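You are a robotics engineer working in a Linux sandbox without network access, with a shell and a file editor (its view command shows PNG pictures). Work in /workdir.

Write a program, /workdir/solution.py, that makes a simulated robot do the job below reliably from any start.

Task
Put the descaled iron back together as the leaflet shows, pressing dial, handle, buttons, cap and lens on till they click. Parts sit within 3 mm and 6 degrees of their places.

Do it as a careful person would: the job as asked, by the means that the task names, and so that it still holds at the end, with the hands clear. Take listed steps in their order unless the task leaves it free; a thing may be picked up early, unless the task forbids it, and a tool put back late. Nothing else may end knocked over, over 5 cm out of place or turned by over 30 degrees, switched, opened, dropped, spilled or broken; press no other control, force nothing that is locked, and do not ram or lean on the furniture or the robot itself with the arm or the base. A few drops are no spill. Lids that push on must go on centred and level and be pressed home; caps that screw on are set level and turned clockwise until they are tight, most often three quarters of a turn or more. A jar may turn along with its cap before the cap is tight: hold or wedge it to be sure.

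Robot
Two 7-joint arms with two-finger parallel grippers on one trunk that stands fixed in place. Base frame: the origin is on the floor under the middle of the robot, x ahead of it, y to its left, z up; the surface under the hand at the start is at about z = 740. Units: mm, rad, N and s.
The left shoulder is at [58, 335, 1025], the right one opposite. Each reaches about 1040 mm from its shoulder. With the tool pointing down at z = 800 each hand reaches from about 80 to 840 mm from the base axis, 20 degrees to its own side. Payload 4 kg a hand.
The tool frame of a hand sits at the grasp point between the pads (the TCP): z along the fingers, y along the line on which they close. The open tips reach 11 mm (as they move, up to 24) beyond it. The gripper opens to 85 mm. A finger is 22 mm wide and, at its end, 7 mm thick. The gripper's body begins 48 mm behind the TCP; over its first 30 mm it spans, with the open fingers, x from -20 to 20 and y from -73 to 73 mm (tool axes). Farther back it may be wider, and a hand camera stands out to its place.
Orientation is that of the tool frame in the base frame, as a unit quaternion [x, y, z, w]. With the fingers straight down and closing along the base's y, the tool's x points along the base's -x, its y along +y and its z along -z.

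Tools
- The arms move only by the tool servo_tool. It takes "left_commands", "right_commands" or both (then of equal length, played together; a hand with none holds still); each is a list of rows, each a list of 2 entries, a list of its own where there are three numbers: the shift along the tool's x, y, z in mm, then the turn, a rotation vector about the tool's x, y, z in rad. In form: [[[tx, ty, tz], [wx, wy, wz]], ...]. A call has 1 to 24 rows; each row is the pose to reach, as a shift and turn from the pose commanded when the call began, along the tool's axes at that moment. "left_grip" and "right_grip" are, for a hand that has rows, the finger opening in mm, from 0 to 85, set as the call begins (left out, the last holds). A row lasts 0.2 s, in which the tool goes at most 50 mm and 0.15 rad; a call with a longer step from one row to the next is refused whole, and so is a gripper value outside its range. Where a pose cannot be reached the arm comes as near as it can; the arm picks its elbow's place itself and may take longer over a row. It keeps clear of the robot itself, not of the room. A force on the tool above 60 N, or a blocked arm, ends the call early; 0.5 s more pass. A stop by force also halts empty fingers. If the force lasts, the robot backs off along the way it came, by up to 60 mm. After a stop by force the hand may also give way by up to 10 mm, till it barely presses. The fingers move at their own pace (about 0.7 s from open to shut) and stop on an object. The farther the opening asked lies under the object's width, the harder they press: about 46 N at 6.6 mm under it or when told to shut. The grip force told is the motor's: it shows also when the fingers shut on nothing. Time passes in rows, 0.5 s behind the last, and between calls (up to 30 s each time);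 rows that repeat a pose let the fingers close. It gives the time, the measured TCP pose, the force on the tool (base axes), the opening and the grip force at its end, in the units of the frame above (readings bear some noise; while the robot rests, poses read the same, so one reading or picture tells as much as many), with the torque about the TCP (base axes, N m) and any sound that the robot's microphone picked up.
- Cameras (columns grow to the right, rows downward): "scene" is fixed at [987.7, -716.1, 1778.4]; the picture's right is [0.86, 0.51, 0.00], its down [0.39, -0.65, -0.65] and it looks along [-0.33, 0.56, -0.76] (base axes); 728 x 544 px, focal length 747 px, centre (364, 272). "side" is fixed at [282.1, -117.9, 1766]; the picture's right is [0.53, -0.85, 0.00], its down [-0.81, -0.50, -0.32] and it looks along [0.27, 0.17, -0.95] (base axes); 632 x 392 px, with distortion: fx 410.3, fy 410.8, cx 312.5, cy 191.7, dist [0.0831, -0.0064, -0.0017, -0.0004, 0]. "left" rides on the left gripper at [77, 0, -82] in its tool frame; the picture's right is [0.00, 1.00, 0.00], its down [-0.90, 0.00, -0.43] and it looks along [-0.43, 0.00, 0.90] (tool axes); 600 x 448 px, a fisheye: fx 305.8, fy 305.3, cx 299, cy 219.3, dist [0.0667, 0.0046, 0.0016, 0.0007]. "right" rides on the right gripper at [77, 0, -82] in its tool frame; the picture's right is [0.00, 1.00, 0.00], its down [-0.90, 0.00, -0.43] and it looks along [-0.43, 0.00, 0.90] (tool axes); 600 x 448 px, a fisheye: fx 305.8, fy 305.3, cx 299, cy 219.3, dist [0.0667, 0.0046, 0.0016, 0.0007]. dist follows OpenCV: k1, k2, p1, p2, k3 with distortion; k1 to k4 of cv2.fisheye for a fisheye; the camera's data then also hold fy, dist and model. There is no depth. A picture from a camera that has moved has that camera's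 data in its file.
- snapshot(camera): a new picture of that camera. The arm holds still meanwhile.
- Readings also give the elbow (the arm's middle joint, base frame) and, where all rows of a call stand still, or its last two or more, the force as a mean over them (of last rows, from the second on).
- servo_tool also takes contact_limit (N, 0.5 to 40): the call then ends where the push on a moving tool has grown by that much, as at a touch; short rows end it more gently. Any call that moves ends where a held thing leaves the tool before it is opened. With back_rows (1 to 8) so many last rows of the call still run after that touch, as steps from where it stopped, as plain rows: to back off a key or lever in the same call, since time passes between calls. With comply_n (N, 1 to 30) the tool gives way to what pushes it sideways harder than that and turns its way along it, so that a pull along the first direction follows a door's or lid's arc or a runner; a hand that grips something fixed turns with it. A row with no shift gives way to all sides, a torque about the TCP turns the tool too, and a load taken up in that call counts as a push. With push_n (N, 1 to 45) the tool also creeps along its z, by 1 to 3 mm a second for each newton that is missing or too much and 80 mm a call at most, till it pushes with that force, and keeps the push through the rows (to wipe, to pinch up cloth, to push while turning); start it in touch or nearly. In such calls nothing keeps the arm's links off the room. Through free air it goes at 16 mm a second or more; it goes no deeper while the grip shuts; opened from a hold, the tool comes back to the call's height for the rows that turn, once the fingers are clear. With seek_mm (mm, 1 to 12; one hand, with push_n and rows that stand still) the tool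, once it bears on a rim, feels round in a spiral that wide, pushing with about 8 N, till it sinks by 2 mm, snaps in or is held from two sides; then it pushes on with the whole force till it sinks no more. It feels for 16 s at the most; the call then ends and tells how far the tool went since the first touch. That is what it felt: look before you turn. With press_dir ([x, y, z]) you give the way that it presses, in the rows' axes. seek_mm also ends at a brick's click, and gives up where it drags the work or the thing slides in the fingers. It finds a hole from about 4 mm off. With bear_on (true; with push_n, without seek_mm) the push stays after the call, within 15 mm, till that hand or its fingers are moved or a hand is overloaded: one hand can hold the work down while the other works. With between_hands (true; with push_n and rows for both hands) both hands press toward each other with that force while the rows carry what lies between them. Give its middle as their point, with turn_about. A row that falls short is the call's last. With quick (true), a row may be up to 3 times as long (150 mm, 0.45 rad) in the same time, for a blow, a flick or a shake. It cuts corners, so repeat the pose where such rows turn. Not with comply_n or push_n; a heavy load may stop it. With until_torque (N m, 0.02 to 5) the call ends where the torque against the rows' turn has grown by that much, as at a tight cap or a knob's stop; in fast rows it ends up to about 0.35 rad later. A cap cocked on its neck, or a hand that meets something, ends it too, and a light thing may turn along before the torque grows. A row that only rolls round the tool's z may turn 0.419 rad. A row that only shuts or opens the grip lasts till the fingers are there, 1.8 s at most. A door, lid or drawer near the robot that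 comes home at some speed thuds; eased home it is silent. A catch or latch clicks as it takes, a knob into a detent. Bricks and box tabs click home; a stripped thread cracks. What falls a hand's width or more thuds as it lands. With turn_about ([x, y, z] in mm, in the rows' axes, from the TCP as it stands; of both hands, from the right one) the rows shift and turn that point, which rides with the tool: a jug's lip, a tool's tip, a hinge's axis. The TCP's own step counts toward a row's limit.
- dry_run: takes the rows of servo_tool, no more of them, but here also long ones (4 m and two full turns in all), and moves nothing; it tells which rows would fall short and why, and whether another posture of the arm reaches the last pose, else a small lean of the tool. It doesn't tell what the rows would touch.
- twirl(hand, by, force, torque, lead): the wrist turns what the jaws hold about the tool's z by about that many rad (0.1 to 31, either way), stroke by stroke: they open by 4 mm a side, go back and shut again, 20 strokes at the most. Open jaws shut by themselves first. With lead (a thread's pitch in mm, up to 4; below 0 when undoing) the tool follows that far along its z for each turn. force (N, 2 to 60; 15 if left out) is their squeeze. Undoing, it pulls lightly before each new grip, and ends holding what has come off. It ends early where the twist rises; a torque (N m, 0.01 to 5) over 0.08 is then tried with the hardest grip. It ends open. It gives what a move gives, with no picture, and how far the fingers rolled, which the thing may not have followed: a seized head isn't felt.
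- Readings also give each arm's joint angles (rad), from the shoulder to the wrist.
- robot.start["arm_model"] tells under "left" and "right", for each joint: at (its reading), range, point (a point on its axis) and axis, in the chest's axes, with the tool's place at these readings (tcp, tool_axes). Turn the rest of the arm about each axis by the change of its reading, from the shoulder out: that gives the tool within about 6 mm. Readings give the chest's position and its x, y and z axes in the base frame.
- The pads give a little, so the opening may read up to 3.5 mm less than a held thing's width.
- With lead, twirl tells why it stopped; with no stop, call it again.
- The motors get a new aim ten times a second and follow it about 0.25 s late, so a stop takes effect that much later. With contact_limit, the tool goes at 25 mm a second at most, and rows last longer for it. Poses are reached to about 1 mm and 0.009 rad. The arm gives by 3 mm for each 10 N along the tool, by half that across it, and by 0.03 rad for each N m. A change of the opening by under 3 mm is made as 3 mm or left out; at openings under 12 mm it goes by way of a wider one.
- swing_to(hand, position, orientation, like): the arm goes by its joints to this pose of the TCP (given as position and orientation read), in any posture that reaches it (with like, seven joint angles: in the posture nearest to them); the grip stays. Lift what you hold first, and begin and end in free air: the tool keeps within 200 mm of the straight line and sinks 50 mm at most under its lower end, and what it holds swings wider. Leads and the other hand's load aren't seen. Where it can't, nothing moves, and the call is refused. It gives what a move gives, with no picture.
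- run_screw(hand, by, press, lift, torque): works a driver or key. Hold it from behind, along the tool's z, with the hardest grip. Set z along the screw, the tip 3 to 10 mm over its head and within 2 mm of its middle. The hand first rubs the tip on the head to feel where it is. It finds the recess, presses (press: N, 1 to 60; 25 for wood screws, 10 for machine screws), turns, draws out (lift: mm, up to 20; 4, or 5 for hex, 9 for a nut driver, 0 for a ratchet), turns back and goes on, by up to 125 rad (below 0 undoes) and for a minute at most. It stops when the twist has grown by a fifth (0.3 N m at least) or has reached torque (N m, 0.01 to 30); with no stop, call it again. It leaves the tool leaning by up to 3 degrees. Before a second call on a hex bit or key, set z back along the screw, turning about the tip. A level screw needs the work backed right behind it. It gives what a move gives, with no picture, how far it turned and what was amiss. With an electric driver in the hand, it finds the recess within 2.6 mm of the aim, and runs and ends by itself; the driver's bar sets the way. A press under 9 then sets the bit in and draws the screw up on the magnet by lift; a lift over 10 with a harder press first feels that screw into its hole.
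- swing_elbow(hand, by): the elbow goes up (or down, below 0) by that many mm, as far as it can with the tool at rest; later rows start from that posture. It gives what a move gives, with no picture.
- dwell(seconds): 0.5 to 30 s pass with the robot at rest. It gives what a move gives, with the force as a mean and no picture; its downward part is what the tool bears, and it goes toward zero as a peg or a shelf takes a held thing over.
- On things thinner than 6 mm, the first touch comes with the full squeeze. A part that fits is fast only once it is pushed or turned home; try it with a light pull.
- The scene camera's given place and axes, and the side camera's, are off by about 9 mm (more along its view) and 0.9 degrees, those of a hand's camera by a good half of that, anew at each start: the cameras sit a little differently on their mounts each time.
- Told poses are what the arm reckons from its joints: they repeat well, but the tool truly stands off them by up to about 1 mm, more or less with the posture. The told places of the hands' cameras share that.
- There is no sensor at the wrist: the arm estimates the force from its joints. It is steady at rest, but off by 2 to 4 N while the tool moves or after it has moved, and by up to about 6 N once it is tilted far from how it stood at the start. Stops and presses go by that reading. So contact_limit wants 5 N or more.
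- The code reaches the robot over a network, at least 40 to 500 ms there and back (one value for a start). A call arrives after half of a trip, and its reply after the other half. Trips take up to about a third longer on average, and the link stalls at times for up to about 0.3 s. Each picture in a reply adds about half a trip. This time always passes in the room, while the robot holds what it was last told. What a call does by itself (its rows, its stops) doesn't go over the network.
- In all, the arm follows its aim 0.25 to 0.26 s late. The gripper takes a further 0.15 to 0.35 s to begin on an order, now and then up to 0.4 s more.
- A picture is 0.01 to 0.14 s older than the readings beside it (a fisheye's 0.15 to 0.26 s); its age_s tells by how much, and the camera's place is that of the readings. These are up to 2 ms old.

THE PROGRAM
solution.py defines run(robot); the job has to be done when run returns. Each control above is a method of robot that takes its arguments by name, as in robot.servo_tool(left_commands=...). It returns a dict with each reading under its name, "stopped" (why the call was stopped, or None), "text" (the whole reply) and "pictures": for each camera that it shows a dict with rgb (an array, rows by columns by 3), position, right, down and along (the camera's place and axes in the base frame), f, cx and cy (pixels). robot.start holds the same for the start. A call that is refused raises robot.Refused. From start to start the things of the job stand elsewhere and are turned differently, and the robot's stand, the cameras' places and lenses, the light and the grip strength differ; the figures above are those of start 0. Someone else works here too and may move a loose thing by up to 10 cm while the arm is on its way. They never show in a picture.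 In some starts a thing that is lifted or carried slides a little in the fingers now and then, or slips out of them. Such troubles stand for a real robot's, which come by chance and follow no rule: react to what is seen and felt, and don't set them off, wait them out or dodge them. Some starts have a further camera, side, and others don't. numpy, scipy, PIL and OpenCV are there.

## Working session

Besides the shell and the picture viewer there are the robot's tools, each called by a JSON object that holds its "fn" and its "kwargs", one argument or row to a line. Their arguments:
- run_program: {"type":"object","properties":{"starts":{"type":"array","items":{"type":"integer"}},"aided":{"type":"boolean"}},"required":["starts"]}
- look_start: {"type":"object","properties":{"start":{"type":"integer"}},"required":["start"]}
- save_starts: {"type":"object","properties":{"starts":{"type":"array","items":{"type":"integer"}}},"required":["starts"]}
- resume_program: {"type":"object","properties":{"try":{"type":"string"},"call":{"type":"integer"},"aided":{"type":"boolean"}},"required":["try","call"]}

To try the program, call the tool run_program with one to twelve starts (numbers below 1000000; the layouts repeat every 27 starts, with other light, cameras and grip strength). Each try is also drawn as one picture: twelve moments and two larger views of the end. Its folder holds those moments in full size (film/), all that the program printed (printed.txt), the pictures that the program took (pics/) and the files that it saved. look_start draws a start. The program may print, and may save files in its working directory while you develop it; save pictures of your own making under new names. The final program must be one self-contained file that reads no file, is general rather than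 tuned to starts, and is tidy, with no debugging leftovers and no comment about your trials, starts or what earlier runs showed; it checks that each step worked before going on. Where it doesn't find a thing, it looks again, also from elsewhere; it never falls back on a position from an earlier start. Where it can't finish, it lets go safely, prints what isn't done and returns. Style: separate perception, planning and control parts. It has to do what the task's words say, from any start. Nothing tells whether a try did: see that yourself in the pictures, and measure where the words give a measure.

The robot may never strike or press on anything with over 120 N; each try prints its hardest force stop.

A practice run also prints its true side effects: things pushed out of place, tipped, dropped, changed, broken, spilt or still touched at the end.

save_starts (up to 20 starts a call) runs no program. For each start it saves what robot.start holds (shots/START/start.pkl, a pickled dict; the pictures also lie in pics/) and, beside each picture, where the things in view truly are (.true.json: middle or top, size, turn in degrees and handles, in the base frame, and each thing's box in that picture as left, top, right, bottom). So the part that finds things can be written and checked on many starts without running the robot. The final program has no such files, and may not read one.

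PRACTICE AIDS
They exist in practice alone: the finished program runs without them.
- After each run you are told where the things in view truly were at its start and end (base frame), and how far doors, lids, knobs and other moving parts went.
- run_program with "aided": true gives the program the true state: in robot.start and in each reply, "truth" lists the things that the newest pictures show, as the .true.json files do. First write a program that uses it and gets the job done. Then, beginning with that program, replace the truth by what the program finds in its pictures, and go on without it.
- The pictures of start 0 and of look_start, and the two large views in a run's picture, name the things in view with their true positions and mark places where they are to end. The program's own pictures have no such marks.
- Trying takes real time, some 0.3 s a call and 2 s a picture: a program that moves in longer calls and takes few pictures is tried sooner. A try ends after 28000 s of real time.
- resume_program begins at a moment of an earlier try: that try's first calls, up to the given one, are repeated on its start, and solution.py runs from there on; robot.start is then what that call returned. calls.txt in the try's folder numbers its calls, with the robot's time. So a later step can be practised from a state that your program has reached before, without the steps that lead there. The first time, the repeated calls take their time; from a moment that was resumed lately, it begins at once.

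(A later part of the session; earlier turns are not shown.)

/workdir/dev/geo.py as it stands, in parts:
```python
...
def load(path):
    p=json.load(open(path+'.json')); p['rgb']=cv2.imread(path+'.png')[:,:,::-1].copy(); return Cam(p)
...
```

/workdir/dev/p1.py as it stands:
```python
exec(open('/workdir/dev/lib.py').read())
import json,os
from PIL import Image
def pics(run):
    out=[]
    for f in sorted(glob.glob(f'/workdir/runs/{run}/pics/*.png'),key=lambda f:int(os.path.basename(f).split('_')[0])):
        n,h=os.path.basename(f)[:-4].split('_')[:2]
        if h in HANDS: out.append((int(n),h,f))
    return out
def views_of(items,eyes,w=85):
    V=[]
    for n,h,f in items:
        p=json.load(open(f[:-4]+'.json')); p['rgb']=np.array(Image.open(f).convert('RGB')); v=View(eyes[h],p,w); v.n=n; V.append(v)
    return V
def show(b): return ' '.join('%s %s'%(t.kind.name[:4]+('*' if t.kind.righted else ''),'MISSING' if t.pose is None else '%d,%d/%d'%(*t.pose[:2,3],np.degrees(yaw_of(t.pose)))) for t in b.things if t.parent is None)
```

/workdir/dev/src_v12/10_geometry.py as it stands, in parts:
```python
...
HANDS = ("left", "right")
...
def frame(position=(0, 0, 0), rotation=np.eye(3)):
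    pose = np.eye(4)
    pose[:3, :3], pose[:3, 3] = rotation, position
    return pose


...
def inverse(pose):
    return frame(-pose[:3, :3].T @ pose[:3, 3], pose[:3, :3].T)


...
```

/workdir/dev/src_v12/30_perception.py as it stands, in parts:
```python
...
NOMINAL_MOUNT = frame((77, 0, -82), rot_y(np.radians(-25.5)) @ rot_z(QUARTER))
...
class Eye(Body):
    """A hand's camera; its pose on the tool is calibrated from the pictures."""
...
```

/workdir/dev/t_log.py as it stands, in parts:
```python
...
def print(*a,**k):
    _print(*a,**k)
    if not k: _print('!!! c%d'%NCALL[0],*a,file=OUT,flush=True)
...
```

{"fn": "run_program", "kwargs": {
  "starts": [26,47,49,50,43,34]
}}

```text
start 26: the program ran to its end; ended at 1052 s after 569 calls; force stops 0; side effects: none; picture: runs/036_start26/film.png
truly, at the start (base frame, mm): steel iron soleplate middle [648.0, 178.0, 762.0], turned -88.0 degrees; cream thermostat middle [550.0, -124.0, 759.0], turned -25.0 degrees; red steam seal middle [577.0, 24.0, 756.0], turned 59.0 degrees; dark heat skirt middle [676.0, 365.0, 748.0], turned 0.0 degrees; teal water tank middle [669.0, -18.0, 767.0], turned -69.0 degrees; white heel rest middle [657.0, 568.0, 772.0], turned -112.0 degrees; white piston pump middle [502.0, 169.0, 777.0], turned -83.0 degrees; white piston pump middle [508.0, 120.0, 777.0], turned -83.0 degrees; green anti-scale rod middle [514.0, 69.0, 796.0], turned -83.0 degrees; yellow heat dial middle [823.0, -64.0, 747.0], turned -57.0 degrees; iron handle middle [505.0, 536.0, 755.0], turned -61.0 degrees; blue pump button middle [505.0, -21.0, 747.0], turned -60.0 degrees; blue pump button middle [511.0, 304.0, 747.0], turned 7.0 degrees; white filler cap middle [578.0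, -17.0, 748.0], turned 95.0 degrees; orange pilot lens middle [699.0, -142.0, 747.0], turned 16.0 degrees; wooden parts rack middle [505.0, 145.0, 760.0], turned -83.0 degrees
truly, at the end (base frame, mm): steel iron soleplate middle [649.0, 178.0, 762.0], turned -88.0 degrees; cream thermostat middle [648.0, 216.0, 767.0], turned 93.0 degrees; red steam seal middle [651.0, 128.0, 764.0], turned 91.0 degrees; dark heat skirt middle [649.0, 179.0, 764.0], turned -87.0 degrees; teal water tank middle [651.0, 134.0, 799.0], turned -87.0 degrees; white heel rest middle [645.0, 268.0, 804.0], turned -87.0 degrees; white piston pump middle [663.0, 159.0, 827.0], turned -74.0 degrees; white piston pump middle [638.0, 158.0, 827.0], turned -57.0 degrees; green anti-scale rod middle [652.0, 129.0, 820.0], turned -146.0 degrees; yellow heat dial middle [648.0, 216.0, 783.0], turned -129.0 degrees; iron handle middle [649.0, 199.0, 841.0], turned -88.0 degrees; blue pump button middle [663.0, 159.0, 857.0], turned -28.0 degrees; blue pump button middle [638.0, 158.0, 857.0], turned -6.0 degrees; white filler cap middle [653.0, 99.0, 804.0], turned -157.0 degrees; orange pilot lens middle [646.0, 268.0, 857.0], turned 34.0 degrees
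Setback: the thermostat is not where it was.
The iron is back together.

start 47: the program ran to its end; ended at 1364 s after 583 calls; force stops 0; side effects: none; picture: runs/036_start47/film.png
truly, at the start (base frame, mm): steel iron soleplate middle [457.0, 101.0, 762.0], turned -86.0 degrees; cream thermostat middle [327.0, -44.0, 759.0], turned 21.0 degrees; red steam seal middle [296.0, 64.0, 756.0], turned 89.0 degrees; dark heat skirt middle [522.0, 328.0, 748.0], turned 3.0 degrees; teal water tank middle [427.0, -110.0, 767.0], turned -104.0 degrees; white heel rest middle [596.0, 481.0, 772.0], turned -167.0 degrees; white piston pump middle [342.0, 151.0, 777.0], turned -90.0 degrees; white piston pump middle [342.0, 101.0, 777.0], turned -90.0 degrees; green anti-scale rod middle [342.0, 50.0, 796.0], turned -90.0 degrees; yellow heat dial middle [568.0, -97.0, 747.0], turned 76.0 degrees; iron handle middle [348.0, 444.0, 755.0], turned 82.0 degrees; blue pump button middle [583.0, -189.0, 747.0], turned 157.0 degrees; blue pump button middle [566.0, 206.0, 747.0], turned -56.0 degrees; white filler cap middle [676.0, -177.0, 748.0], turned 64.0 degrees; orange pilot lens middle [437.0, -202.0, 747.0], turned 68.0 degrees; wooden parts rack middle [342.0, 126.0, 760.0], turned -90.0 degrees
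truly, at the end (base frame, mm): steel iron soleplate middle [457.0, 100.0, 762.0], turned -86.0 degrees; cream thermostat middle [456.0, 139.0, 767.0], turned 95.0 degrees; red steam seal middle [461.0, 51.0, 765.0], turned 94.0 degrees; dark heat skirt middle [458.0, 102.0, 764.0], turned -86.0 degrees; teal water tank middle [460.0, 56.0, 799.0], turned -88.0 degrees; white heel rest middle [452.0, 191.0, 804.0], turned -86.0 degrees; white piston pump middle [472.0, 82.0, 827.0], turned -103.0 degrees; white piston pump middle [447.0, 81.0, 827.0], turned -57.0 degrees; green anti-scale rod middle [461.0, 51.0, 820.0], turned -55.0 degrees; yellow heat dial middle [456.0, 139.0, 783.0], turned 126.0 degrees; iron handle middle [457.0, 122.0, 841.0], turned -86.0 degrees; blue pump button middle [472.0, 82.0, 857.0], turned 160.0 degrees; blue pump button middle [447.0, 80.0, 857.0], turned -37.0 degrees; white filler cap middle [461.0, 21.0, 804.0], turned 52.0 degrees; orange pilot lens middle [452.0, 191.0, 857.0], turned 102.0 degrees
Setback: the heel rest is not where it was.
The iron is back together.

start 49: the program ran to its end; ended at 1603 s after 771 calls; force stops 0; side effects: none; picture: runs/036_start49/film.png
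truly, at the start (base frame, mm): steel iron soleplate middle [685.0, 118.0, 762.0], turned -73.0 degrees; cream thermostat middle [773.0, -175.0, 759.0], turned 99.0 degrees; red steam seal middle [631.0, 430.0, 756.0], turned 89.0 degrees; dark heat skirt middle [726.0, 340.0, 748.0], turned -5.0 degrees; teal water tank middle [680.0, -103.0, 767.0], turned 174.0 degrees; white heel rest middle [794.0, 517.0, 772.0], turned -164.0 degrees; white piston pump middle [547.0, 176.0, 777.0], turned -92.0 degrees; white piston pump middle [545.0, 126.0, 777.0], turned -92.0 degrees; green anti-scale rod middle [544.0, 75.0, 796.0], turned -92.0 degrees; yellow heat dial middle [644.0, -311.0, 747.0], turned 135.0 degrees; iron handle middle [544.0, 351.0, 755.0], turned -98.0 degrees; blue pump button middle [583.0, -218.0, 747.0], turned -158.0 degrees; blue pump button middle [507.0, -110.0, 747.0], turned 41.0 degrees; white filler cap middle [991.0, -113.0, 748.0], turned 49.0 degrees; orange pilot lens middle [723.0, -198.0, 747.0], turned 24.0 degrees; wooden parts rack middle [546.0, 151.0, 760.0], turned -92.0 degrees
truly, at the end (base frame, mm): steel iron soleplate middle [685.0, 118.0, 762.0], turned -73.0 degrees; cream thermostat middle [674.0, 155.0, 767.0], turned 108.0 degrees; red steam seal middle [699.0, 71.0, 764.0], turned -1.0 degrees; dark heat skirt middle [684.0, 121.0, 764.0], turned -73.0 degrees; teal water tank middle [698.0, 76.0, 799.0], turned -73.0 degrees; white heel rest middle [659.0, 205.0, 804.0], turned -72.0 degrees; white piston pump middle [703.0, 104.0, 827.0], turned -102.0 degrees; white piston pump middle [679.0, 96.0, 827.0], turned -43.0 degrees; green anti-scale rod middle [700.0, 72.0, 820.0], turned -118.0 degrees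; yellow heat dial middle [674.0, 155.0, 783.0], turned 136.0 degrees; iron handle middle [680.0, 140.0, 841.0], turned -73.0 degrees; blue pump button middle [704.0, 104.0, 857.0], turned -111.0 degrees; blue pump button middle [680.0, 97.0, 857.0], turned 104.0 degrees; white filler cap middle [709.0, 43.0, 804.0], turned -129.0 degrees; orange pilot lens middle [659.0, 205.0, 857.0], turned 65.0 degrees
Setback: the handle does not go home.
Setback: the lens is not where it was.
The iron is back together.

start 50: the program ran to its end; ended at 4118 s after 1823 calls; force stops 0; side effects: none; picture: runs/036_start50/film.png
truly, at the start (base frame, mm): steel iron soleplate middle [764.0, -22.0, 762.0], turned -100.0 degrees; cream thermostat middle [661.0, -293.0, 759.0], turned -153.0 degrees; red steam seal middle [643.0, 77.0, 756.0], turned 47.0 degrees; dark heat skirt middle [702.0, 197.0, 748.0], turned 14.0 degrees; teal water tank middle [770.0, -225.0, 767.0], turned 107.0 degrees; white heel rest middle [742.0, 398.0, 772.0], turned 170.0 degrees; white piston pump middle [555.0, -29.0, 777.0], turned -86.0 degrees; white piston pump middle [559.0, -78.0, 777.0], turned -86.0 degrees; green anti-scale rod middle [563.0, -129.0, 796.0], turned -86.0 degrees; yellow heat dial middle [569.0, -393.0, 747.0], turned -141.0 degrees; iron handle middle [532.0, 304.0, 755.0], turned 94.0 degrees; blue pump button middle [624.0, -230.0, 747.0], turned -38.0 degrees; blue pump button middle [609.0, -188.0, 747.0], turned -73.0 degrees; white filler cap middle [740.0, -320.0, 748.0], turned -18.0 degrees; orange pilot lens middle [580.0, -303.0, 747.0], turned -14.0 degrees; wooden parts rack middle [557.0, -53.0, 760.0], turned -86.0 degrees
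truly, at the end (base frame, mm): steel iron soleplate middle [751.0, -22.0, 762.0], turned -97.0 degrees; cream thermostat middle [757.0, 17.0, 767.0], turned 84.0 degrees; red steam seal middle [746.0, -71.0, 764.0], turned 41.0 degrees; dark heat skirt middle [752.0, -20.0, 764.0], turned -97.0 degrees; teal water tank middle [746.0, -67.0, 799.0], turned -96.0 degrees; white heel rest middle [763.0, 68.0, 804.0], turned 83.0 degrees; white piston pump middle [761.0, -44.0, 827.0], turned -95.0 degrees; white piston pump middle [736.0, -41.0, 827.0], turned -66.0 degrees; green anti-scale rod middle [563.0, -130.0, 796.0], turned -86.0 degrees; yellow heat dial middle [757.0, 17.0, 783.0], turned 37.0 degrees; iron handle middle [621.0, -8.0, 755.0], turned -90.0 degrees; blue pump button middle [624.0, -230.0, 747.0], turned -38.0 degrees; blue pump button middle [609.0, -188.0, 747.0], turned -73.0 degrees; white filler cap middle [740.0, -320.0, 748.0], turned -18.0 degrees; orange pilot lens middle [580.0, -303.0, 747.0], turned -14.0 degrees
Setback: the right arm stopped in row 7 (right hand): the held thing left the tool; the commanded pose is now the measured one.
Setback: the tank is not where it was.
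Setback: the right arm stopped in row 2 (right hand): the held thing left the tool; the commanded pose is now the measured one.
Setback: the handle does not go home.
Setback: the right arm stopped in row 1 (right hand): the held thing left the tool; the commanded pose is now the measured one.
Setback: the handle does not go home.
Setback: the handle does not go home.
Setback: the handle does not go home.
Setback: the handle does not go home.
Setback: the left arm stopped in row 2 (left hand): the held thing left the tool; the commanded pose is now the measured one.
Setback: the handle does not go home.
Setback: the handle does not go home.
Not done: handle, button, button, rod, cap, lens.

start 43: the program ran to its end; ended at 1628 s after 686 calls; force stops 0; side effects: none; picture: runs/036_start43/film.png
truly, at the start (base frame, mm): steel iron soleplate middle [524.0, 1.0, 762.0], turned -89.0 degrees; cream thermostat middle [428.0, -232.0, 759.0], turned -106.0 degrees; red steam seal middle [676.0, -93.0, 756.0], turned -98.0 degrees; dark heat skirt middle [577.0, 233.0, 748.0], turned 13.0 degrees; teal water tank middle [668.0, -252.0, 767.0], turned -19.0 degrees; white heel rest middle [736.0, 440.0, 772.0], turned 42.0 degrees; white piston pump middle [426.0, -36.0, 777.0], turned -88.0 degrees; white piston pump middle [427.0, -86.0, 777.0], turned -88.0 degrees; green anti-scale rod middle [429.0, -137.0, 796.0], turned -88.0 degrees; yellow heat dial middle [520.0, -426.0, 747.0], turned 93.0 degrees; iron handle middle [408.0, 253.0, 755.0], turned -96.0 degrees; blue pump button middle [643.0, 40.0, 747.0], turned 8.0 degrees; blue pump button middle [363.0, -206.0, 747.0], turned 136.0 degrees; white filler cap middle [650.0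, -153.0, 748.0], turned -148.0 degrees; orange pilot lens middle [564.0, -321.0, 747.0], turned -161.0 degrees; wooden parts rack middle [427.0, -61.0, 760.0], turned -88.0 degrees
truly, at the end (base frame, mm): steel iron soleplate middle [524.0, 3.0, 762.0], turned -89.0 degrees; cream thermostat middle [524.0, 43.0, 767.0], turned -88.0 degrees; red steam seal middle [525.0, -46.0, 764.0], turned -81.0 degrees; dark heat skirt middle [524.0, 6.0, 764.0], turned -89.0 degrees; teal water tank middle [526.0, -41.0, 799.0], turned -88.0 degrees; white heel rest middle [523.0, 94.0, 804.0], turned -88.0 degrees; white piston pump middle [538.0, -15.0, 827.0], turned -88.0 degrees; white piston pump middle [513.0, -16.0, 827.0], turned -118.0 degrees; green anti-scale rod middle [527.0, -45.0, 820.0], turned -118.0 degrees; yellow heat dial middle [524.0, 43.0, 783.0], turned -177.0 degrees; iron handle middle [525.0, 26.0, 841.0], turned -89.0 degrees; blue pump button middle [538.0, -15.0, 857.0], turned 23.0 degrees; blue pump button middle [513.0, -16.0, 857.0], turned 121.0 degrees; white filler cap middle [528.0, -76.0, 804.0], turned -71.0 degrees; orange pilot lens middle [524.0, 94.0, 857.0], turned -115.0 degrees
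Setback: the handle does not go home.
The iron is back together.

start 34: the program ran to its end; ended at 1905 s after 840 calls; force stops 0; side effects: none; picture: runs/036_start34/film.png
truly, at the start (base frame, mm): steel iron soleplate middle [569.0, 86.0, 762.0], turned -25.0 degrees; cream thermostat middle [498.0, -253.0, 759.0], turned 170.0 degrees; red steam seal middle [458.0, 401.0, 756.0], turned 39.0 degrees; dark heat skirt middle [574.0, 289.0, 748.0], turned 7.0 degrees; teal water tank middle [571.0, -84.0, 767.0], turned 161.0 degrees; white heel rest middle [539.0, 423.0, 772.0], turned 41.0 degrees; white piston pump middle [405.0, 135.0, 777.0], turned -90.0 degrees; white piston pump middle [405.0, 85.0, 777.0], turned -90.0 degrees; green anti-scale rod middle [405.0, 34.0, 796.0], turned -90.0 degrees; yellow heat dial middle [597.0, -201.0, 747.0], turned -129.0 degrees; iron handle middle [382.0, 397.0, 755.0], turned 79.0 degrees; blue pump button middle [352.0, 89.0, 747.0], turned -150.0 degrees; blue pump button middle [804.0, -100.0, 747.0], turned -176.0 degrees; white filler cap middle [446.0, -66.0, 748.0], turned -22.0 degrees; orange pilot lens middle [501.0, -168.0, 747.0], turned -106.0 degrees; wooden parts rack middle [405.0, 110.0, 760.0], turned -90.0 degrees
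truly, at the end (base frame, mm): steel iron soleplate middle [572.0, 88.0, 762.0], turned -25.0 degrees; cream thermostat middle [538.0, 105.0, 767.0], turned 156.0 degrees; red steam seal middle [617.0, 67.0, 764.0], turned -2.0 degrees; dark heat skirt middle [571.0, 88.0, 764.0], turned -25.0 degrees; teal water tank middle [612.0, 69.0, 799.0], turned -25.0 degrees; white heel rest middle [490.0, 127.0, 804.0], turned -25.0 degrees; white piston pump middle [594.0, 91.0, 827.0], turned -85.0 degrees; white piston pump middle [584.0, 69.0, 827.0], turned -145.0 degrees; green anti-scale rod middle [617.0, 67.0, 820.0], turned -71.0 degrees; yellow heat dial middle [538.0, 105.0, 783.0], turned -155.0 degrees; iron handle middle [552.0, 98.0, 841.0], turned -25.0 degrees; blue pump button middle [584.0, 69.0, 857.0], turned 80.0 degrees; blue pump button middle [595.0, 92.0, 857.0], turned -142.0 degrees; white filler cap middle [643.0, 55.0, 804.0], turned -2.0 degrees; orange pilot lens middle [490.0, 127.0, 857.0], turned -56.0 degrees
Setback: the skirt does not sit in its seat.
Setback: the handle does not go home.
The iron is back together.
```

```bash
cd /workdir; wc -l runs/036_start50/calls.txt; head -3 runs/036_start50/calls.txt; python3 - <<'E'
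exec(open('/workdir/dev/p1.py').read())
P=pics('036_start50'); eyes={h:Eye() for h in HANDS}
out=[]
for n,h,f in P:
    if n<440: continue
    p=json.load(open(f[:-4]+'.json')); axes=np.column_stack([p['right'],p['down'],p['along']]); T=frame(p['position'],Rotation.from_matrix(axes).as_matrix())@inverse(NOMINAL_MOUNT)
    if T[2,3]<905 and T[0,3]>700 and abs(T[1,3])<110: out.append('%d%s %d,%d,%d y%d t%d'%(n,h[0],*T[:3,3],np.degrees(np.arctan2(-T[0,1],T[1,1])),np.degrees(np.arcsin(-T[2,0]))))
print(' | '.join(out))
E
```

```text
1823 runs/036_start50/calls.txt
1 1.7 s dwell
2 3.3 s dwell
3 8.0 s servo_tool
449r 757,-44,900 y-156 t-18 | 463r 753,-46,902 y-156 t-14 | 487r 730,-41,900 y173 t-21 | 606r 751,-1,898 y-95 t-28 | 616r 758,41,898 y-156 t-21 | 632l 758,49,897 y173 t-21 | 691r 752,-4,895 y-96 t-27 | 696r 752,-4,901 y-96 t-27 | 748l 755,69,874 y173 t-20 | 753l 755,68,879 y173 t-20 | 782l 756,69,858 y173 t-21 | 790l 761,66,884 y143 t-20 | 816r 751,-1,898 y-96 t-28 | 826r 758,41,898 y-157 t-21 | 843l 757,48,897 y172 t-20 | 899r 752,-2,895 y-96 t-28 | 904r 753,-3,900 y-96 t-27 | 921l 756,68,873 y173 t-20 | 926l 755,67,879 y172 t-21 | 955l 755,68,856 y173 t-20 | 964l 762,66,884 y143 t-21 | 990r 752,-2,898 y-96 t-35 | 999r 759,41,899 y-156 t-20 | 1015l 758,48,899 y172 t-21 | 1073r 752,-3,894 y-96 t-28 | 1078r 752,-3,900 y-96 t-28 | 1094l 755,67,875 y173 t-21 | 1100l 756,68,879 y172 t-20 | 1128l 756,69,858 y173 t-21 | 1136l 762,66,884 y143 t-20 | 1163r 752,0,899 y-97 t-35 | 1174l 757,39,897 y158 t-21 | 1187l 760,51,897 y157 t-21 | 1246r 751,-3,894 y-97 t-27 | 1251r 752,-3,900 y-97 t-27 | 1267l 755,67,874 y173 t-20 | 1272l 755,68,879 y173 t-20 | 1300l 755,68,857 y173 t-21 | 1308l 763,66,884 y143 t-20 | 1333r 751,-2,898 y-97 t-28 | 1342r 758,41,898 y-157 t-21 | 1358l 758,49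,897 y173 t-20 | 1416r 750,-4,895 y-96 t-27 | 1422r 751,-5,901 y-96 t-28 | 1438l 756,68,874 y173 t-20 | 1443l 755,68,879 y173 t-20 | 1544l 755,69,857 y173 t-21 | 1552l 763,66,884 y142 t-20 | 1578r 751,-1,899 y-97 t-27 | 1587r 759,41,897 y-142 t-20 | 1604l 758,48,899 y172 t-21 | 1659r 752,-4,895 y-96 t-27 | 1665r 753,-3,900 y-97 t-27 | 1681l 755,69,875 y172 t-20 | 1686l 756,68,880 y172 t-21 | 1714l 757,68,856 y173 t-20 | 1722l 762,66,884 y143 t-20 | 1747r 752,-2,898 y-96 t-35 | 1759l 758,39,899 y157 t-21 | 1772l 761,50,897 y157 t-20 | 1827r 753,-4,894 y-97 t-28 | 1832r 752,-5,900 y-97 t-28 | 1848l 756,68,875 y173 t-21 | 1853l 755,68,879 y172 t-21 | 1881l 757,69,857 y173 t-21 | 1889l 764,67,884 y142 t-20
```

```bash
cd /workdir; md5sum solution.py dev/final_v12.py; wc -l solution.py; ls; uptime; nproc
```

```text
a3b9cf6e5aa78083efd851aae2728697  solution.py
a3b9cf6e5aa78083efd851aae2728697  dev/final_v12.py
1979 solution.py
build.sh
dev
pics
runs
shots
solution.py
src
start0
v
 13:44:25 up 1 day, 10:08,  0 users,  load average: 0.02, 0.04, 0.09
2
```

```bash
cd /workdir; ls -la --time-style=full-iso runs | tail -8; for d in runs/036*/*/ runs/036*; do echo $d; ls -la --time-style=full-iso $d | head -12; done 2>/dev/null | head -120
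```

```text
drwxr-xr-x   4 agent agent 4096 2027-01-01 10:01:45.241620565 +0000 035_start24
drwxr-xr-x   4 agent agent 4096 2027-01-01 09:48:38.933587400 +0000 035_start25
drwxr-xr-x   4 agent agent 4096 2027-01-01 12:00:54.629922115 +0000 036_start26
drwxr-xr-x   4 agent agent 4096 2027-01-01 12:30:48.357997771 +0000 036_start34
drwxr-xr-x   4 agent agent 4096 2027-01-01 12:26:59.209988106 +0000 036_start43
drwxr-xr-x   4 agent agent 4096 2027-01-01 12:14:25.033956296 +0000 036_start47
drwxr-xr-x   4 agent agent 4096 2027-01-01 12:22:26.301976595 +0000 036_start49
drwxr-xr-x   4 agent agent 4096 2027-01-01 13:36:21.374163659 +0000 036_start50
runs/036_start26/film/
total 3528
drwxr-xr-x 2 agent agent   4096 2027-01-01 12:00:54.413922106 +0000 .
drwxr-xr-x 4 agent agent   4096 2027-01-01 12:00:54.629922115 +0000 ..
-rw-r--r-- 1 agent agent 319062 1970-01-01 00:00:00.000000000 +0000 00_0s.png
-rw-r--r-- 1 agent agent 297466 1970-01-01 00:00:00.000000000 +0000 01_26s.png
-rw-r--r-- 1 agent agent 302222 1970-01-01 00:00:00.000000000 +0000 02_62s.png
-rw-r--r-- 1 agent agent 297673 1970-01-01 00:00:00.000000000 +0000 03_117s.png
-rw-r--r-- 1 agent agent 302935 1970-01-01 00:00:00.000000000 +0000 04_169s.png
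-rw-r--r-- 1 agent agent 297033 1970-01-01 00:00:00.000000000 +0000 05_249s.png
-rw-r--r-- 1 agent agent 298287 1970-01-01 00:00:00.000000000 +0000 06_345s.png
-rw-r--r-- 1 agent agent 294806 1970-01-01 00:00:00.000000000 +0000 07_430s.png
-rw-r--r-- 1 agent agent 294171 1970-01-01 00:00:00.000000000 +0000 08_604s.png
runs/036_start26/pics/
total 35920
drwxr-xr-x 2 agent agent  12288 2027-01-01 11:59:35.098671423 +0000 .
drwxr-xr-x 4 agent agent   4096 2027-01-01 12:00:54.629922115 +0000 ..
-rw-r--r-- 1 agent agent    268 1970-01-01 00:00:00.000000000 +0000 000_left.json
-rw-r--r-- 1 agent agent 329536 1970-01-01 00:00:00.000000000 +0000 000_left.png
-rw-r--r-- 1 agent agent    267 1970-01-01 00:00:00.000000000 +0000 000_right.json
-rw-r--r-- 1 agent agent 327688 1970-01-01 00:00:00.000000000 +0000 000_right.png
-rw-r--r-- 1 agent agent    195 1970-01-01 00:00:00.000000000 +0000 000_scene.json
-rw-r--r-- 1 agent agent 690025 1970-01-01 00:00:00.000000000 +0000 000_scene.png
-rw-r--r-- 1 agent agent    277 1970-01-01 00:00:00.000000000 +0000 000_side.json
-rw-r--r-- 1 agent agent 345006 1970-01-01 00:00:00.000000000 +0000 000_side.png
-rw-r--r-- 1 agent agent    267 1970-01-01 00:00:00.000000000 +0000 013_left.json
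runs/036_start34/film/
total 3280
drwxr-xr-x 2 agent agent   4096 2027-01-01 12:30:46.449997691 +0000 .
drwxr-xr-x 4 agent agent   4096 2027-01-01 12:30:48.357997771 +0000 ..
-rw-r--r-- 1 agent agent 288590 1970-01-01 00:00:00.000000000 +0000 00_0s.png
-rw-r--r-- 1 agent agent 280144 1970-01-01 00:00:00.000000000 +0000 01_42s.png
-rw-r--r-- 1 agent agent 288671 1970-01-01 00:00:00.000000000 +0000 02_130s.png
-rw-r--r-- 1 agent agent 284344 1970-01-01 00:00:00.000000000 +0000 03_184s.png
-rw-r--r-- 1 agent agent 272499 1970-01-01 00:00:00.000000000 +0000 04_280s.png
-rw-r--r-- 1 agent agent 278801 1970-01-01 00:00:00.000000000 +0000 05_441s.png
-rw-r--r-- 1 agent agent 280165 1970-01-01 00:00:00.000000000 +0000 06_615s.png
-rw-r--r-- 1 agent agent 255216 1970-01-01 00:00:00.000000000 +0000 07_971s.png
-rw-r--r-- 1 agent agent 268082 1970-01-01 00:00:00.000000000 +0000 08_1137s.png
runs/036_start34/pics/
total 46328
drwxr-xr-x 2 agent agent  12288 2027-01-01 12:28:30.877432128 +0000 .
drwxr-xr-x 4 agent agent   4096 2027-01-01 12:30:48.357997771 +0000 ..
-rw-r--r-- 1 agent agent    268 1970-01-01 00:00:00.000000000 +0000 000_left.json
-rw-r--r-- 1 agent agent 356867 1970-01-01 00:00:00.000000000 +0000 000_left.png
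-rw-r--r-- 1 agent agent    268 1970-01-01 00:00:00.000000000 +0000 000_right.json
-rw-r--r-- 1 agent agent 328447 1970-01-01 00:00:00.000000000 +0000 000_right.png
-rw-r--r-- 1 agent agent    196 1970-01-01 00:00:00.000000000 +0000 000_scene.json
-rw-r--r-- 1 agent agent 558569 1970-01-01 00:00:00.000000000 +0000 000_scene.png
-rw-r--r-- 1 agent agent    272 1970-01-01 00:00:00.000000000 +0000 000_side.json
-rw-r--r-- 1 agent agent 324471 1970-01-01 00:00:00.000000000 +0000 000_side.png
-rw-r--r-- 1 agent agent    269 1970-01-01 00:00:00.000000000 +0000 010_left.json
runs/036_start43/film/
total 3084
drwxr-xr-x 2 agent agent   4096 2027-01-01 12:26:58.969988096 +0000 .
drwxr-xr-x 4 agent agent   4096 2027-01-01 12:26:59.209988106 +0000 ..
-rw-r--r-- 1 agent agent 283795 1970-01-01 00:00:00.000000000 +0000 00_0s.png
-rw-r--r-- 1 agent agent 256871 1970-01-01 00:00:00.000000000 +0000 01_39s.png
-rw-r--r-- 1 agent agent 258583 1970-01-01 00:00:00.000000000 +0000 02_75s.png
-rw-r--r-- 1 agent agent 259609 1970-01-01 00:00:00.000000000 +0000 03_169s.png
-rw-r--r-- 1 agent agent 258534 1970-01-01 00:00:00.000000000 +0000 04_243s.png
-rw-r--r-- 1 agent agent 259232 1970-01-01 00:00:00.000000000 +0000 05_348s.png
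-rw-r--r-- 1 agent agent 256398 1970-01-01 00:00:00.000000000 +0000 06_512s.png
-rw-r--r-- 1 agent agent 256234 1970-01-01 00:00:00.000000000 +0000 07_727s.png
-rw-r--r-- 1 agent agent 255617 1970-01-01 00:00:00.000000000 +0000 08_948s.png
runs/036_start43/pics/
total 49132
drwxr-xr-x 2 agent agent  12288 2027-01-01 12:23:30.954666556 +0000 .
drwxr-xr-x 4 agent agent   4096 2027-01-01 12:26:59.209988106 +0000 ..
-rw-r--r-- 1 agent agent    265 1970-01-01 00:00:00.000000000 +0000 000_left.json
-rw-r--r-- 1 agent agent 354769 1970-01-01 00:00:00.000000000 +0000 000_left.png
-rw-r--r-- 1 agent agent    265 1970-01-01 00:00:00.000000000 +0000 000_right.json
-rw-r--r-- 1 agent agent 432268 1970-01-01 00:00:00.000000000 +0000 000_right.png
-rw-r--r-- 1 agent agent    194 1970-01-01 00:00:00.000000000 +0000 000_scene.json
-rw-r--r-- 1 agent agent 685604 1970-01-01 00:00:00.000000000 +0000 000_scene.png
-rw-r--r-- 1 agent agent    274 1970-01-01 00:00:00.000000000 +0000 000_side.json
-rw-r--r-- 1 agent agent 366790 1970-01-01 00:00:00.000000000 +0000 000_side.png
-rw-r--r-- 1 agent agent    269 1970-01-01 00:00:00.000000000 +0000 009_left.json
runs/036_start47/film/
total 3212
drwxr-xr-x 2 agent agent   4096 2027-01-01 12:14:22.765956201 +0000 .
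drwxr-xr-x 4 agent agent   4096 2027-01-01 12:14:25.033956296 +0000 ..
-rw-r--r-- 1 agent agent 283882 1970-01-01 00:00:00.000000000 +0000 00_0s.png
-rw-r--r-- 1 agent agent 270218 1970-01-01 00:00:00.000000000 +0000 01_44s.png
-rw-r--r-- 1 agent agent 273172 1970-01-01 00:00:00.000000000 +0000 02_81s.png
-rw-r--r-- 1 agent agent 272644 1970-01-01 00:00:00.000000000 +0000 03_141s.png
-rw-r--r-- 1 agent agent 271120 1970-01-01 00:00:00.000000000 +0000 04_196s.png
-rw-r--r-- 1 agent agent 269068 1970-01-01 00:00:00.000000000 +0000 05_278s.png
-rw-r--r-- 1 agent agent 264884 1970-01-01 00:00:00.000000000 +0000 06_395s.png
-rw-r--r-- 1 agent agent 266701 1970-01-01 00:00:00.000000000 +0000 07_572s.png
-rw-r--r-- 1 agent agent 267865 1970-01-01 00:00:00.000000000 +0000 08_850s.png
runs/036_start47/pics/
total 41580
drwxr-xr-x 2 agent agent  12288 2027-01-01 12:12:14.077402106 +0000 .
drwxr-xr-x 4 agent agent   4096 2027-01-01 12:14:25.033956296 +0000 ..
-rw-r--r-- 1 agent agent    266 1970-01-01 00:00:00.000000000 +0000 000_left.json
-rw-r--r-- 1 agent agent 370227 1970-01-01 00:00:00.000000000 +0000 000_left.png
-rw-r--r-- 1 agent agent    269 1970-01-01 00:00:00.000000000 +0000 000_right.json
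-rw-r--r-- 1 agent agent 436833 1970-01-01 00:00:00.000000000 +0000 000_right.png
-rw-r--r-- 1 agent agent    195 1970-01-01 00:00:00.000000000 +0000 000_scene.json
-rw-r--r-- 1 agent agent 632320 1970-01-01 00:00:00.000000000 +0000 000_scene.png
-rw-r--r-- 1 agent agent    275 1970-01-01 00:00:00.000000000 +0000 000_side.json
-rw-r--r-- 1 agent agent 318751 1970-01-01 00:00:00.000000000 +0000 000_side.png
-rw-r--r-- 1 agent agent    269 1970-01-01 00:00:00.000000000 +0000 011_left.json
runs/036_start49/film/
total 3132
drwxr-xr-x 2 agent agent   4096 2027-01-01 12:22:26.137976588 +0000 .
drwxr-xr-x 4 agent agent   4096 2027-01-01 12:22:26.301976595 +0000 ..
-rw-r--r-- 1 agent agent 282024 1970-01-01 00:00:00.000000000 +0000 00_0s.png
-rw-r--r-- 1 agent agent 263922 1970-01-01 00:00:00.000000000 +0000 01_37s.png
-rw-r--r-- 1 agent agent 264499 1970-01-01 00:00:00.000000000 +0000 02_115s.png
-rw-r--r-- 1 agent agent 264298 1970-01-01 00:00:00.000000000 +0000 03_165s.png
-rw-r--r-- 1 agent agent 267296 1970-01-01 00:00:00.000000000 +0000 04_234s.png
-rw-r--r-- 1 agent agent 268278 1970-01-01 00:00:00.000000000 +0000 05_328s.png
-rw-r--r-- 1 agent agent 261228 1970-01-01 00:00:00.000000000 +0000 06_530s.png
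-rw-r--r-- 1 agent agent 256579 1970-01-01 00:00:00.000000000 +0000 07_724s.png
-rw-r--r-- 1 agent agent 258849 1970-01-01 00:00:00.000000000 +0000 08_918s.png
runs/036_start49/pics/
total 46444
drwxr-xr-x 2 agent agent  12288 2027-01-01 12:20:36.472341887 +0000 .
```

{"fn": "run_program", "kwargs": {
  "starts": [1003,2015,3008,4001],
  "aided": false
}}

```text
start 1003: the program ran to its end; ended at 1817 s after 738 calls; force stops 0; side effects: none; picture: runs/037_start1003/film.png
truly, at the start (base frame, mm): steel iron soleplate middle [613.0, 102.0, 762.0], turned -111.0 degrees; cream thermostat middle [587.0, -251.0, 759.0], turned 70.0 degrees; red steam seal middle [521.0, -139.0, 756.0], turned -92.0 degrees; dark heat skirt middle [585.0, 347.0, 748.0], turned 7.0 degrees; teal water tank middle [614.0, -128.0, 767.0], turned 51.0 degrees; white heel rest middle [533.0, 473.0, 772.0], turned 100.0 degrees; white piston pump middle [366.0, 116.0, 777.0], turned -88.0 degrees; white piston pump middle [368.0, 66.0, 777.0], turned -88.0 degrees; green anti-scale rod middle [370.0, 15.0, 796.0], turned -88.0 degrees; yellow heat dial middle [492.0, -211.0, 747.0], turned 21.0 degrees; iron handle middle [394.0, 363.0, 755.0], turned -95.0 degrees; blue pump button middle [490.0, 190.0, 747.0], turned 67.0 degrees; blue pump button middle [401.0, -224.0, 747.0], turned -170.0 degrees; white filler cap middle [492.0, -328.0, 748.0], turned -154.0 degrees; orange pilot lens middle [461.0, -83.0, 747.0], turned 164.0 degrees; wooden parts rack middle [367.0, 91.0, 760.0], turned -88.0 degrees
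truly, at the end (base frame, mm): steel iron soleplate middle [615.0, 102.0, 762.0], turned -111.0 degrees; red steam seal middle [598.0, 56.0, 764.0], turned -69.0 degrees; dark heat skirt middle [615.0, 103.0, 764.0], turned -111.0 degrees; teal water tank middle [600.0, 61.0, 799.0], turned -110.0 degrees; white heel rest middle [648.0, 186.0, 804.0], turned -110.0 degrees; white piston pump middle [621.0, 79.0, 827.0], turned -65.0 degrees; white piston pump middle [597.0, 88.0, 827.0], turned -66.0 degrees; green anti-scale rod middle [599.0, 55.0, 820.0], turned -165.0 degrees; yellow heat dial middle [628.0, 138.0, 783.0], turned 136.0 degrees; iron handle middle [624.0, 122.0, 841.0], turned -110.0 degrees; blue pump button middle [598.0, 88.0, 857.0], turned 60.0 degrees; blue pump button middle [621.0, 79.0, 857.0], turned -146.0 degrees; white filler cap middle [588.0, 28.0, 804.0], turned -115.0 degrees; orange pilot lens middle [648.0, 186.0, 857.0], turned -164.0 degrees
Setback: the pump is not where it was.
Setback: the handle does not go home.
The iron is back together.

start 2015: the program ran to its end; ended at 1918 s after 761 calls; force stops 0; side effects: none; picture: runs/037_start2015/film.png
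truly, at the start (base frame, mm): steel iron soleplate middle [665.0, 14.0, 762.0], turned -104.0 degrees; cream thermostat middle [445.0, -133.0, 759.0], turned 111.0 degrees; red steam seal middle [497.0, -189.0, 756.0], turned 101.0 degrees; dark heat skirt middle [623.0, 279.0, 748.0], turned 3.0 degrees; teal water tank middle [696.0, -188.0, 767.0], turned 94.0 degrees; white heel rest middle [698.0, 461.0, 772.0], turned -158.0 degrees; white piston pump middle [435.0, 151.0, 777.0], turned -93.0 degrees; white piston pump middle [432.0, 101.0, 777.0], turned -93.0 degrees; green anti-scale rod middle [430.0, 50.0, 796.0], turned -93.0 degrees; yellow heat dial middle [529.0, -323.0, 747.0], turned -141.0 degrees; iron handle middle [501.0, 448.0, 755.0], turned -87.0 degrees; blue pump button middle [503.0, 112.0, 747.0], turned 109.0 degrees; blue pump button middle [416.0, -191.0, 747.0], turned -118.0 degrees; white filler cap middle [536.0, -173.0, 748.0], turned 65.0 degrees; orange pilot lens middle [491.0, -66.0, 747.0], turned -112.0 degrees; wooden parts rack middle [433.0, 126.0, 760.0], turned -93.0 degrees
truly, at the end (base frame, mm): steel iron soleplate middle [666.0, 13.0, 762.0], turned -104.0 degrees; cream thermostat middle [676.0, 51.0, 767.0], turned 77.0 degrees; red steam seal middle [654.0, -34.0, 764.0], turned 116.0 degrees; dark heat skirt middle [667.0, 15.0, 764.0], turned -104.0 degrees; teal water tank middle [656.0, -30.0, 799.0], turned -103.0 degrees; white heel rest middle [688.0, 101.0, 804.0], turned -103.0 degrees; white piston pump middle [674.0, -8.0, 827.0], turned -89.0 degrees; white piston pump middle [650.0, -3.0, 827.0], turned -73.0 degrees; green anti-scale rod middle [655.0, -34.0, 820.0], turned -58.0 degrees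; yellow heat dial middle [676.0, 51.0, 783.0], turned -49.0 degrees; iron handle middle [673.0, 34.0, 841.0], turned -104.0 degrees; blue pump button middle [675.0, -9.0, 857.0], turned 65.0 degrees; blue pump button middle [651.0, -3.0, 857.0], turned -72.0 degrees; white filler cap middle [648.0, -64.0, 804.0], turned 125.0 degrees; orange pilot lens middle [689.0, 101.0, 857.0], turned -81.0 degrees
Setback: the thermostat is not where it was.
Setback: the left arm stopped in row 1 (left hand): the held thing left the tool; the commanded pose is now the measured one.
Setback: the left arm stopped in row 2 (left hand): the held thing left the tool; the commanded pose is now the measured one.
The iron is back together.

start 3008: the program ran to its end; ended at 1039 s after 526 calls; force stops 0; side effects: none; picture: runs/037_start3008/film.png
truly, at the start (base frame, mm): steel iron soleplate middle [631.0, -41.0, 762.0], turned -99.0 degrees; cream thermostat middle [760.0, -477.0, 759.0], turned 18.0 degrees; red steam seal middle [566.0, 255.0, 756.0], turned -131.0 degrees; dark heat skirt middle [676.0, 165.0, 748.0], turned 0.0 degrees; teal water tank middle [619.0, -465.0, 767.0], turned -155.0 degrees; white heel rest middle [707.0, 322.0, 772.0], turned -173.0 degrees; white piston pump middle [488.0, 64.0, 777.0], turned -92.0 degrees; white piston pump middle [486.0, 14.0, 777.0], turned -92.0 degrees; green anti-scale rod middle [484.0, -37.0, 796.0], turned -92.0 degrees; yellow heat dial middle [502.0, -250.0, 747.0], turned 33.0 degrees; iron handle middle [456.0, 311.0, 755.0], turned -122.0 degrees; blue pump button middle [464.0, -166.0, 747.0], turned 169.0 degrees; blue pump button middle [601.0, -238.0, 747.0], turned 133.0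 degrees; white filler cap middle [750.0, -142.0, 748.0], turned -85.0 degrees; orange pilot lens middle [820.0, -326.0, 747.0], turned -91.0 degrees; wooden parts rack middle [487.0, 39.0, 760.0], turned -92.0 degrees
truly, at the end (base frame, mm): steel iron soleplate middle [630.0, -41.0, 762.0], turned -99.0 degrees; red steam seal middle [623.0, -89.0, 764.0], turned -154.0 degrees; dark heat skirt middle [631.0, -38.0, 764.0], turned -99.0 degrees; teal water tank middle [625.0, -85.0, 799.0], turned -98.0 degrees; white heel rest middle [645.0, 49.0, 804.0], turned -98.0 degrees; white piston pump middle [641.0, -61.0, 827.0], turned -128.0 degrees; white piston pump middle [616.0, -58.0, 827.0], turned -127.0 degrees; green anti-scale rod middle [625.0, -90.0, 820.0], turned -40.0 degrees; yellow heat dial middle [637.0, -2.0, 783.0], turned 99.0 degrees; iron handle middle [636.0, -19.0, 841.0], turned -99.0 degrees; blue pump button middle [617.0, -58.0, 857.0], turned 133.0 degrees; blue pump button middle [642.0, -62.0, 857.0], turned 125.0 degrees; white filler cap middle [620.0, -119.0, 804.0], turned -18.0 degrees; orange pilot lens middle [646.0, 49.0, 857.0], turned -70.0 degrees
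The iron is back together.

start 4001: the program ran to its end; ended at 1167 s after 588 calls; force stops 0; side effects: none; picture: runs/037_start4001/film.png
truly, at the start (base frame, mm): steel iron soleplate middle [623.0, -71.0, 762.0], turned 39.0 degrees; cream thermostat middle [463.0, -375.0, 759.0], turned 100.0 degrees; red steam seal middle [465.0, -207.0, 756.0], turned -12.0 degrees; dark heat skirt middle [616.0, 190.0, 748.0], turned -2.0 degrees; teal water tank middle [695.0, -396.0, 767.0], turned -114.0 degrees; white heel rest middle [573.0, 341.0, 772.0], turned 73.0 degrees; white piston pump middle [458.0, -12.0, 777.0], turned -96.0 degrees; white piston pump middle [453.0, -62.0, 777.0], turned -96.0 degrees; green anti-scale rod middle [449.0, -113.0, 796.0], turned -96.0 degrees; yellow heat dial middle [587.0, -415.0, 747.0], turned 178.0 degrees; iron handle middle [457.0, 174.0, 755.0], turned 85.0 degrees; blue pump button middle [390.0, 72.0, 747.0], turned -89.0 degrees; blue pump button middle [588.0, -276.0, 747.0], turned -74.0 degrees; white filler cap middle [497.0, -249.0, 748.0], turned 95.0 degrees; orange pilot lens middle [537.0, -251.0, 747.0], turned 68.0 degrees; wooden parts rack middle [456.0, -37.0, 760.0], turned -96.0 degrees
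truly, at the end (base frame, mm): steel iron soleplate middle [606.0, -72.0, 762.0], turned 39.0 degrees; cream thermostat middle [577.0, -97.0, 767.0], turned 39.0 degrees; red steam seal middle [644.0, -41.0, 764.0], turned -2.0 degrees; dark heat skirt middle [605.0, -73.0, 764.0], turned 40.0 degrees; teal water tank middle [640.0, -43.0, 799.0], turned 40.0 degrees; white heel rest middle [536.0, -130.0, 804.0], turned 40.0 degrees; white piston pump middle [613.0, -50.0, 827.0], turned -95.0 degrees; white piston pump middle [629.0, -69.0, 827.0], turned 175.0 degrees; green anti-scale rod middle [643.0, -40.0, 820.0], turned -83.0 degrees; yellow heat dial middle [577.0, -97.0, 783.0], turned -142.0 degrees; iron handle middle [589.0, -86.0, 841.0], turned 41.0 degrees; blue pump button middle [628.0, -68.0, 857.0], turned 176.0 degrees; blue pump button middle [612.0, -49.0, 857.0], turned -105.0 degrees; white filler cap middle [667.0, -21.0, 804.0], turned 120.0 degrees; orange pilot lens middle [537.0, -130.0, 857.0], turned 48.0 degrees
Setback: the thermostat is not where it was.
The iron is back together.
```

```bash
cd /workdir; md5sum solution.py; ls runs | tail -5; for s in 1003 2015 3008 4001; do echo == $s; cat runs/037_start$s/printed.txt; done; ls dev | head -80
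```

```text
a3b9cf6e5aa78083efd851aae2728697  solution.py
036_start50
037_start1003
037_start2015
037_start3008
037_start4001
== 1003
Setback: the pump is not where it was.
Setback: the handle does not go home.
The iron is back together.
== 2015
Setback: the thermostat is not where it was.
Setback: the left arm stopped in row 1 (left hand): the held thing left the tool; the commanded pose is now the measured one.
Setback: the left arm stopped in row 2 (left hand): the held thing left the tool; the commanded pose is now the measured one.
The iron is back together.
== 3008
The iron is back together.
== 4001
Setback: the thermostat is not where it was.
The iron is back together.
60_job_v2.py
ba0.py
base.py
c1.py
c2.py
cal.pkl
cal3.pkl
col.py
col2.py
d1.py
d10.py
d2.py
d3.py
d4.py
d5.py
d6.py
d7.py
d8.py
d9.py
e1.py
e2.py
e3.py
e4.py
e5.py
eng.py
f1.py
f2.py
f3.py
f4.py
f5.py
f6.py
f7.py
f8.py
final_v11.py
final_v12.py
fit.pkl
fitm.py
geo.py
h1.py
h2.py
h3.py
h4.py
hd.py
hd2.py
hd3.py
he13.pkl
layouts.pkl
leaf.py
leaves.pkl
lg.sh
lib.py
o1.py
o2.py
o3.py
p1.py
p2.py
p3.py
p4.py
p5.py
q1.py
q2.py
q3.py
q4.py
q5.py
q6.py
q7.py
q8.py
q9.py
r1.py
r2.py
resume.py
s1.py
s2.py
s3.py
s4.py
s5.py
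s6.py
s7.py
sc.py
sheet.py
```

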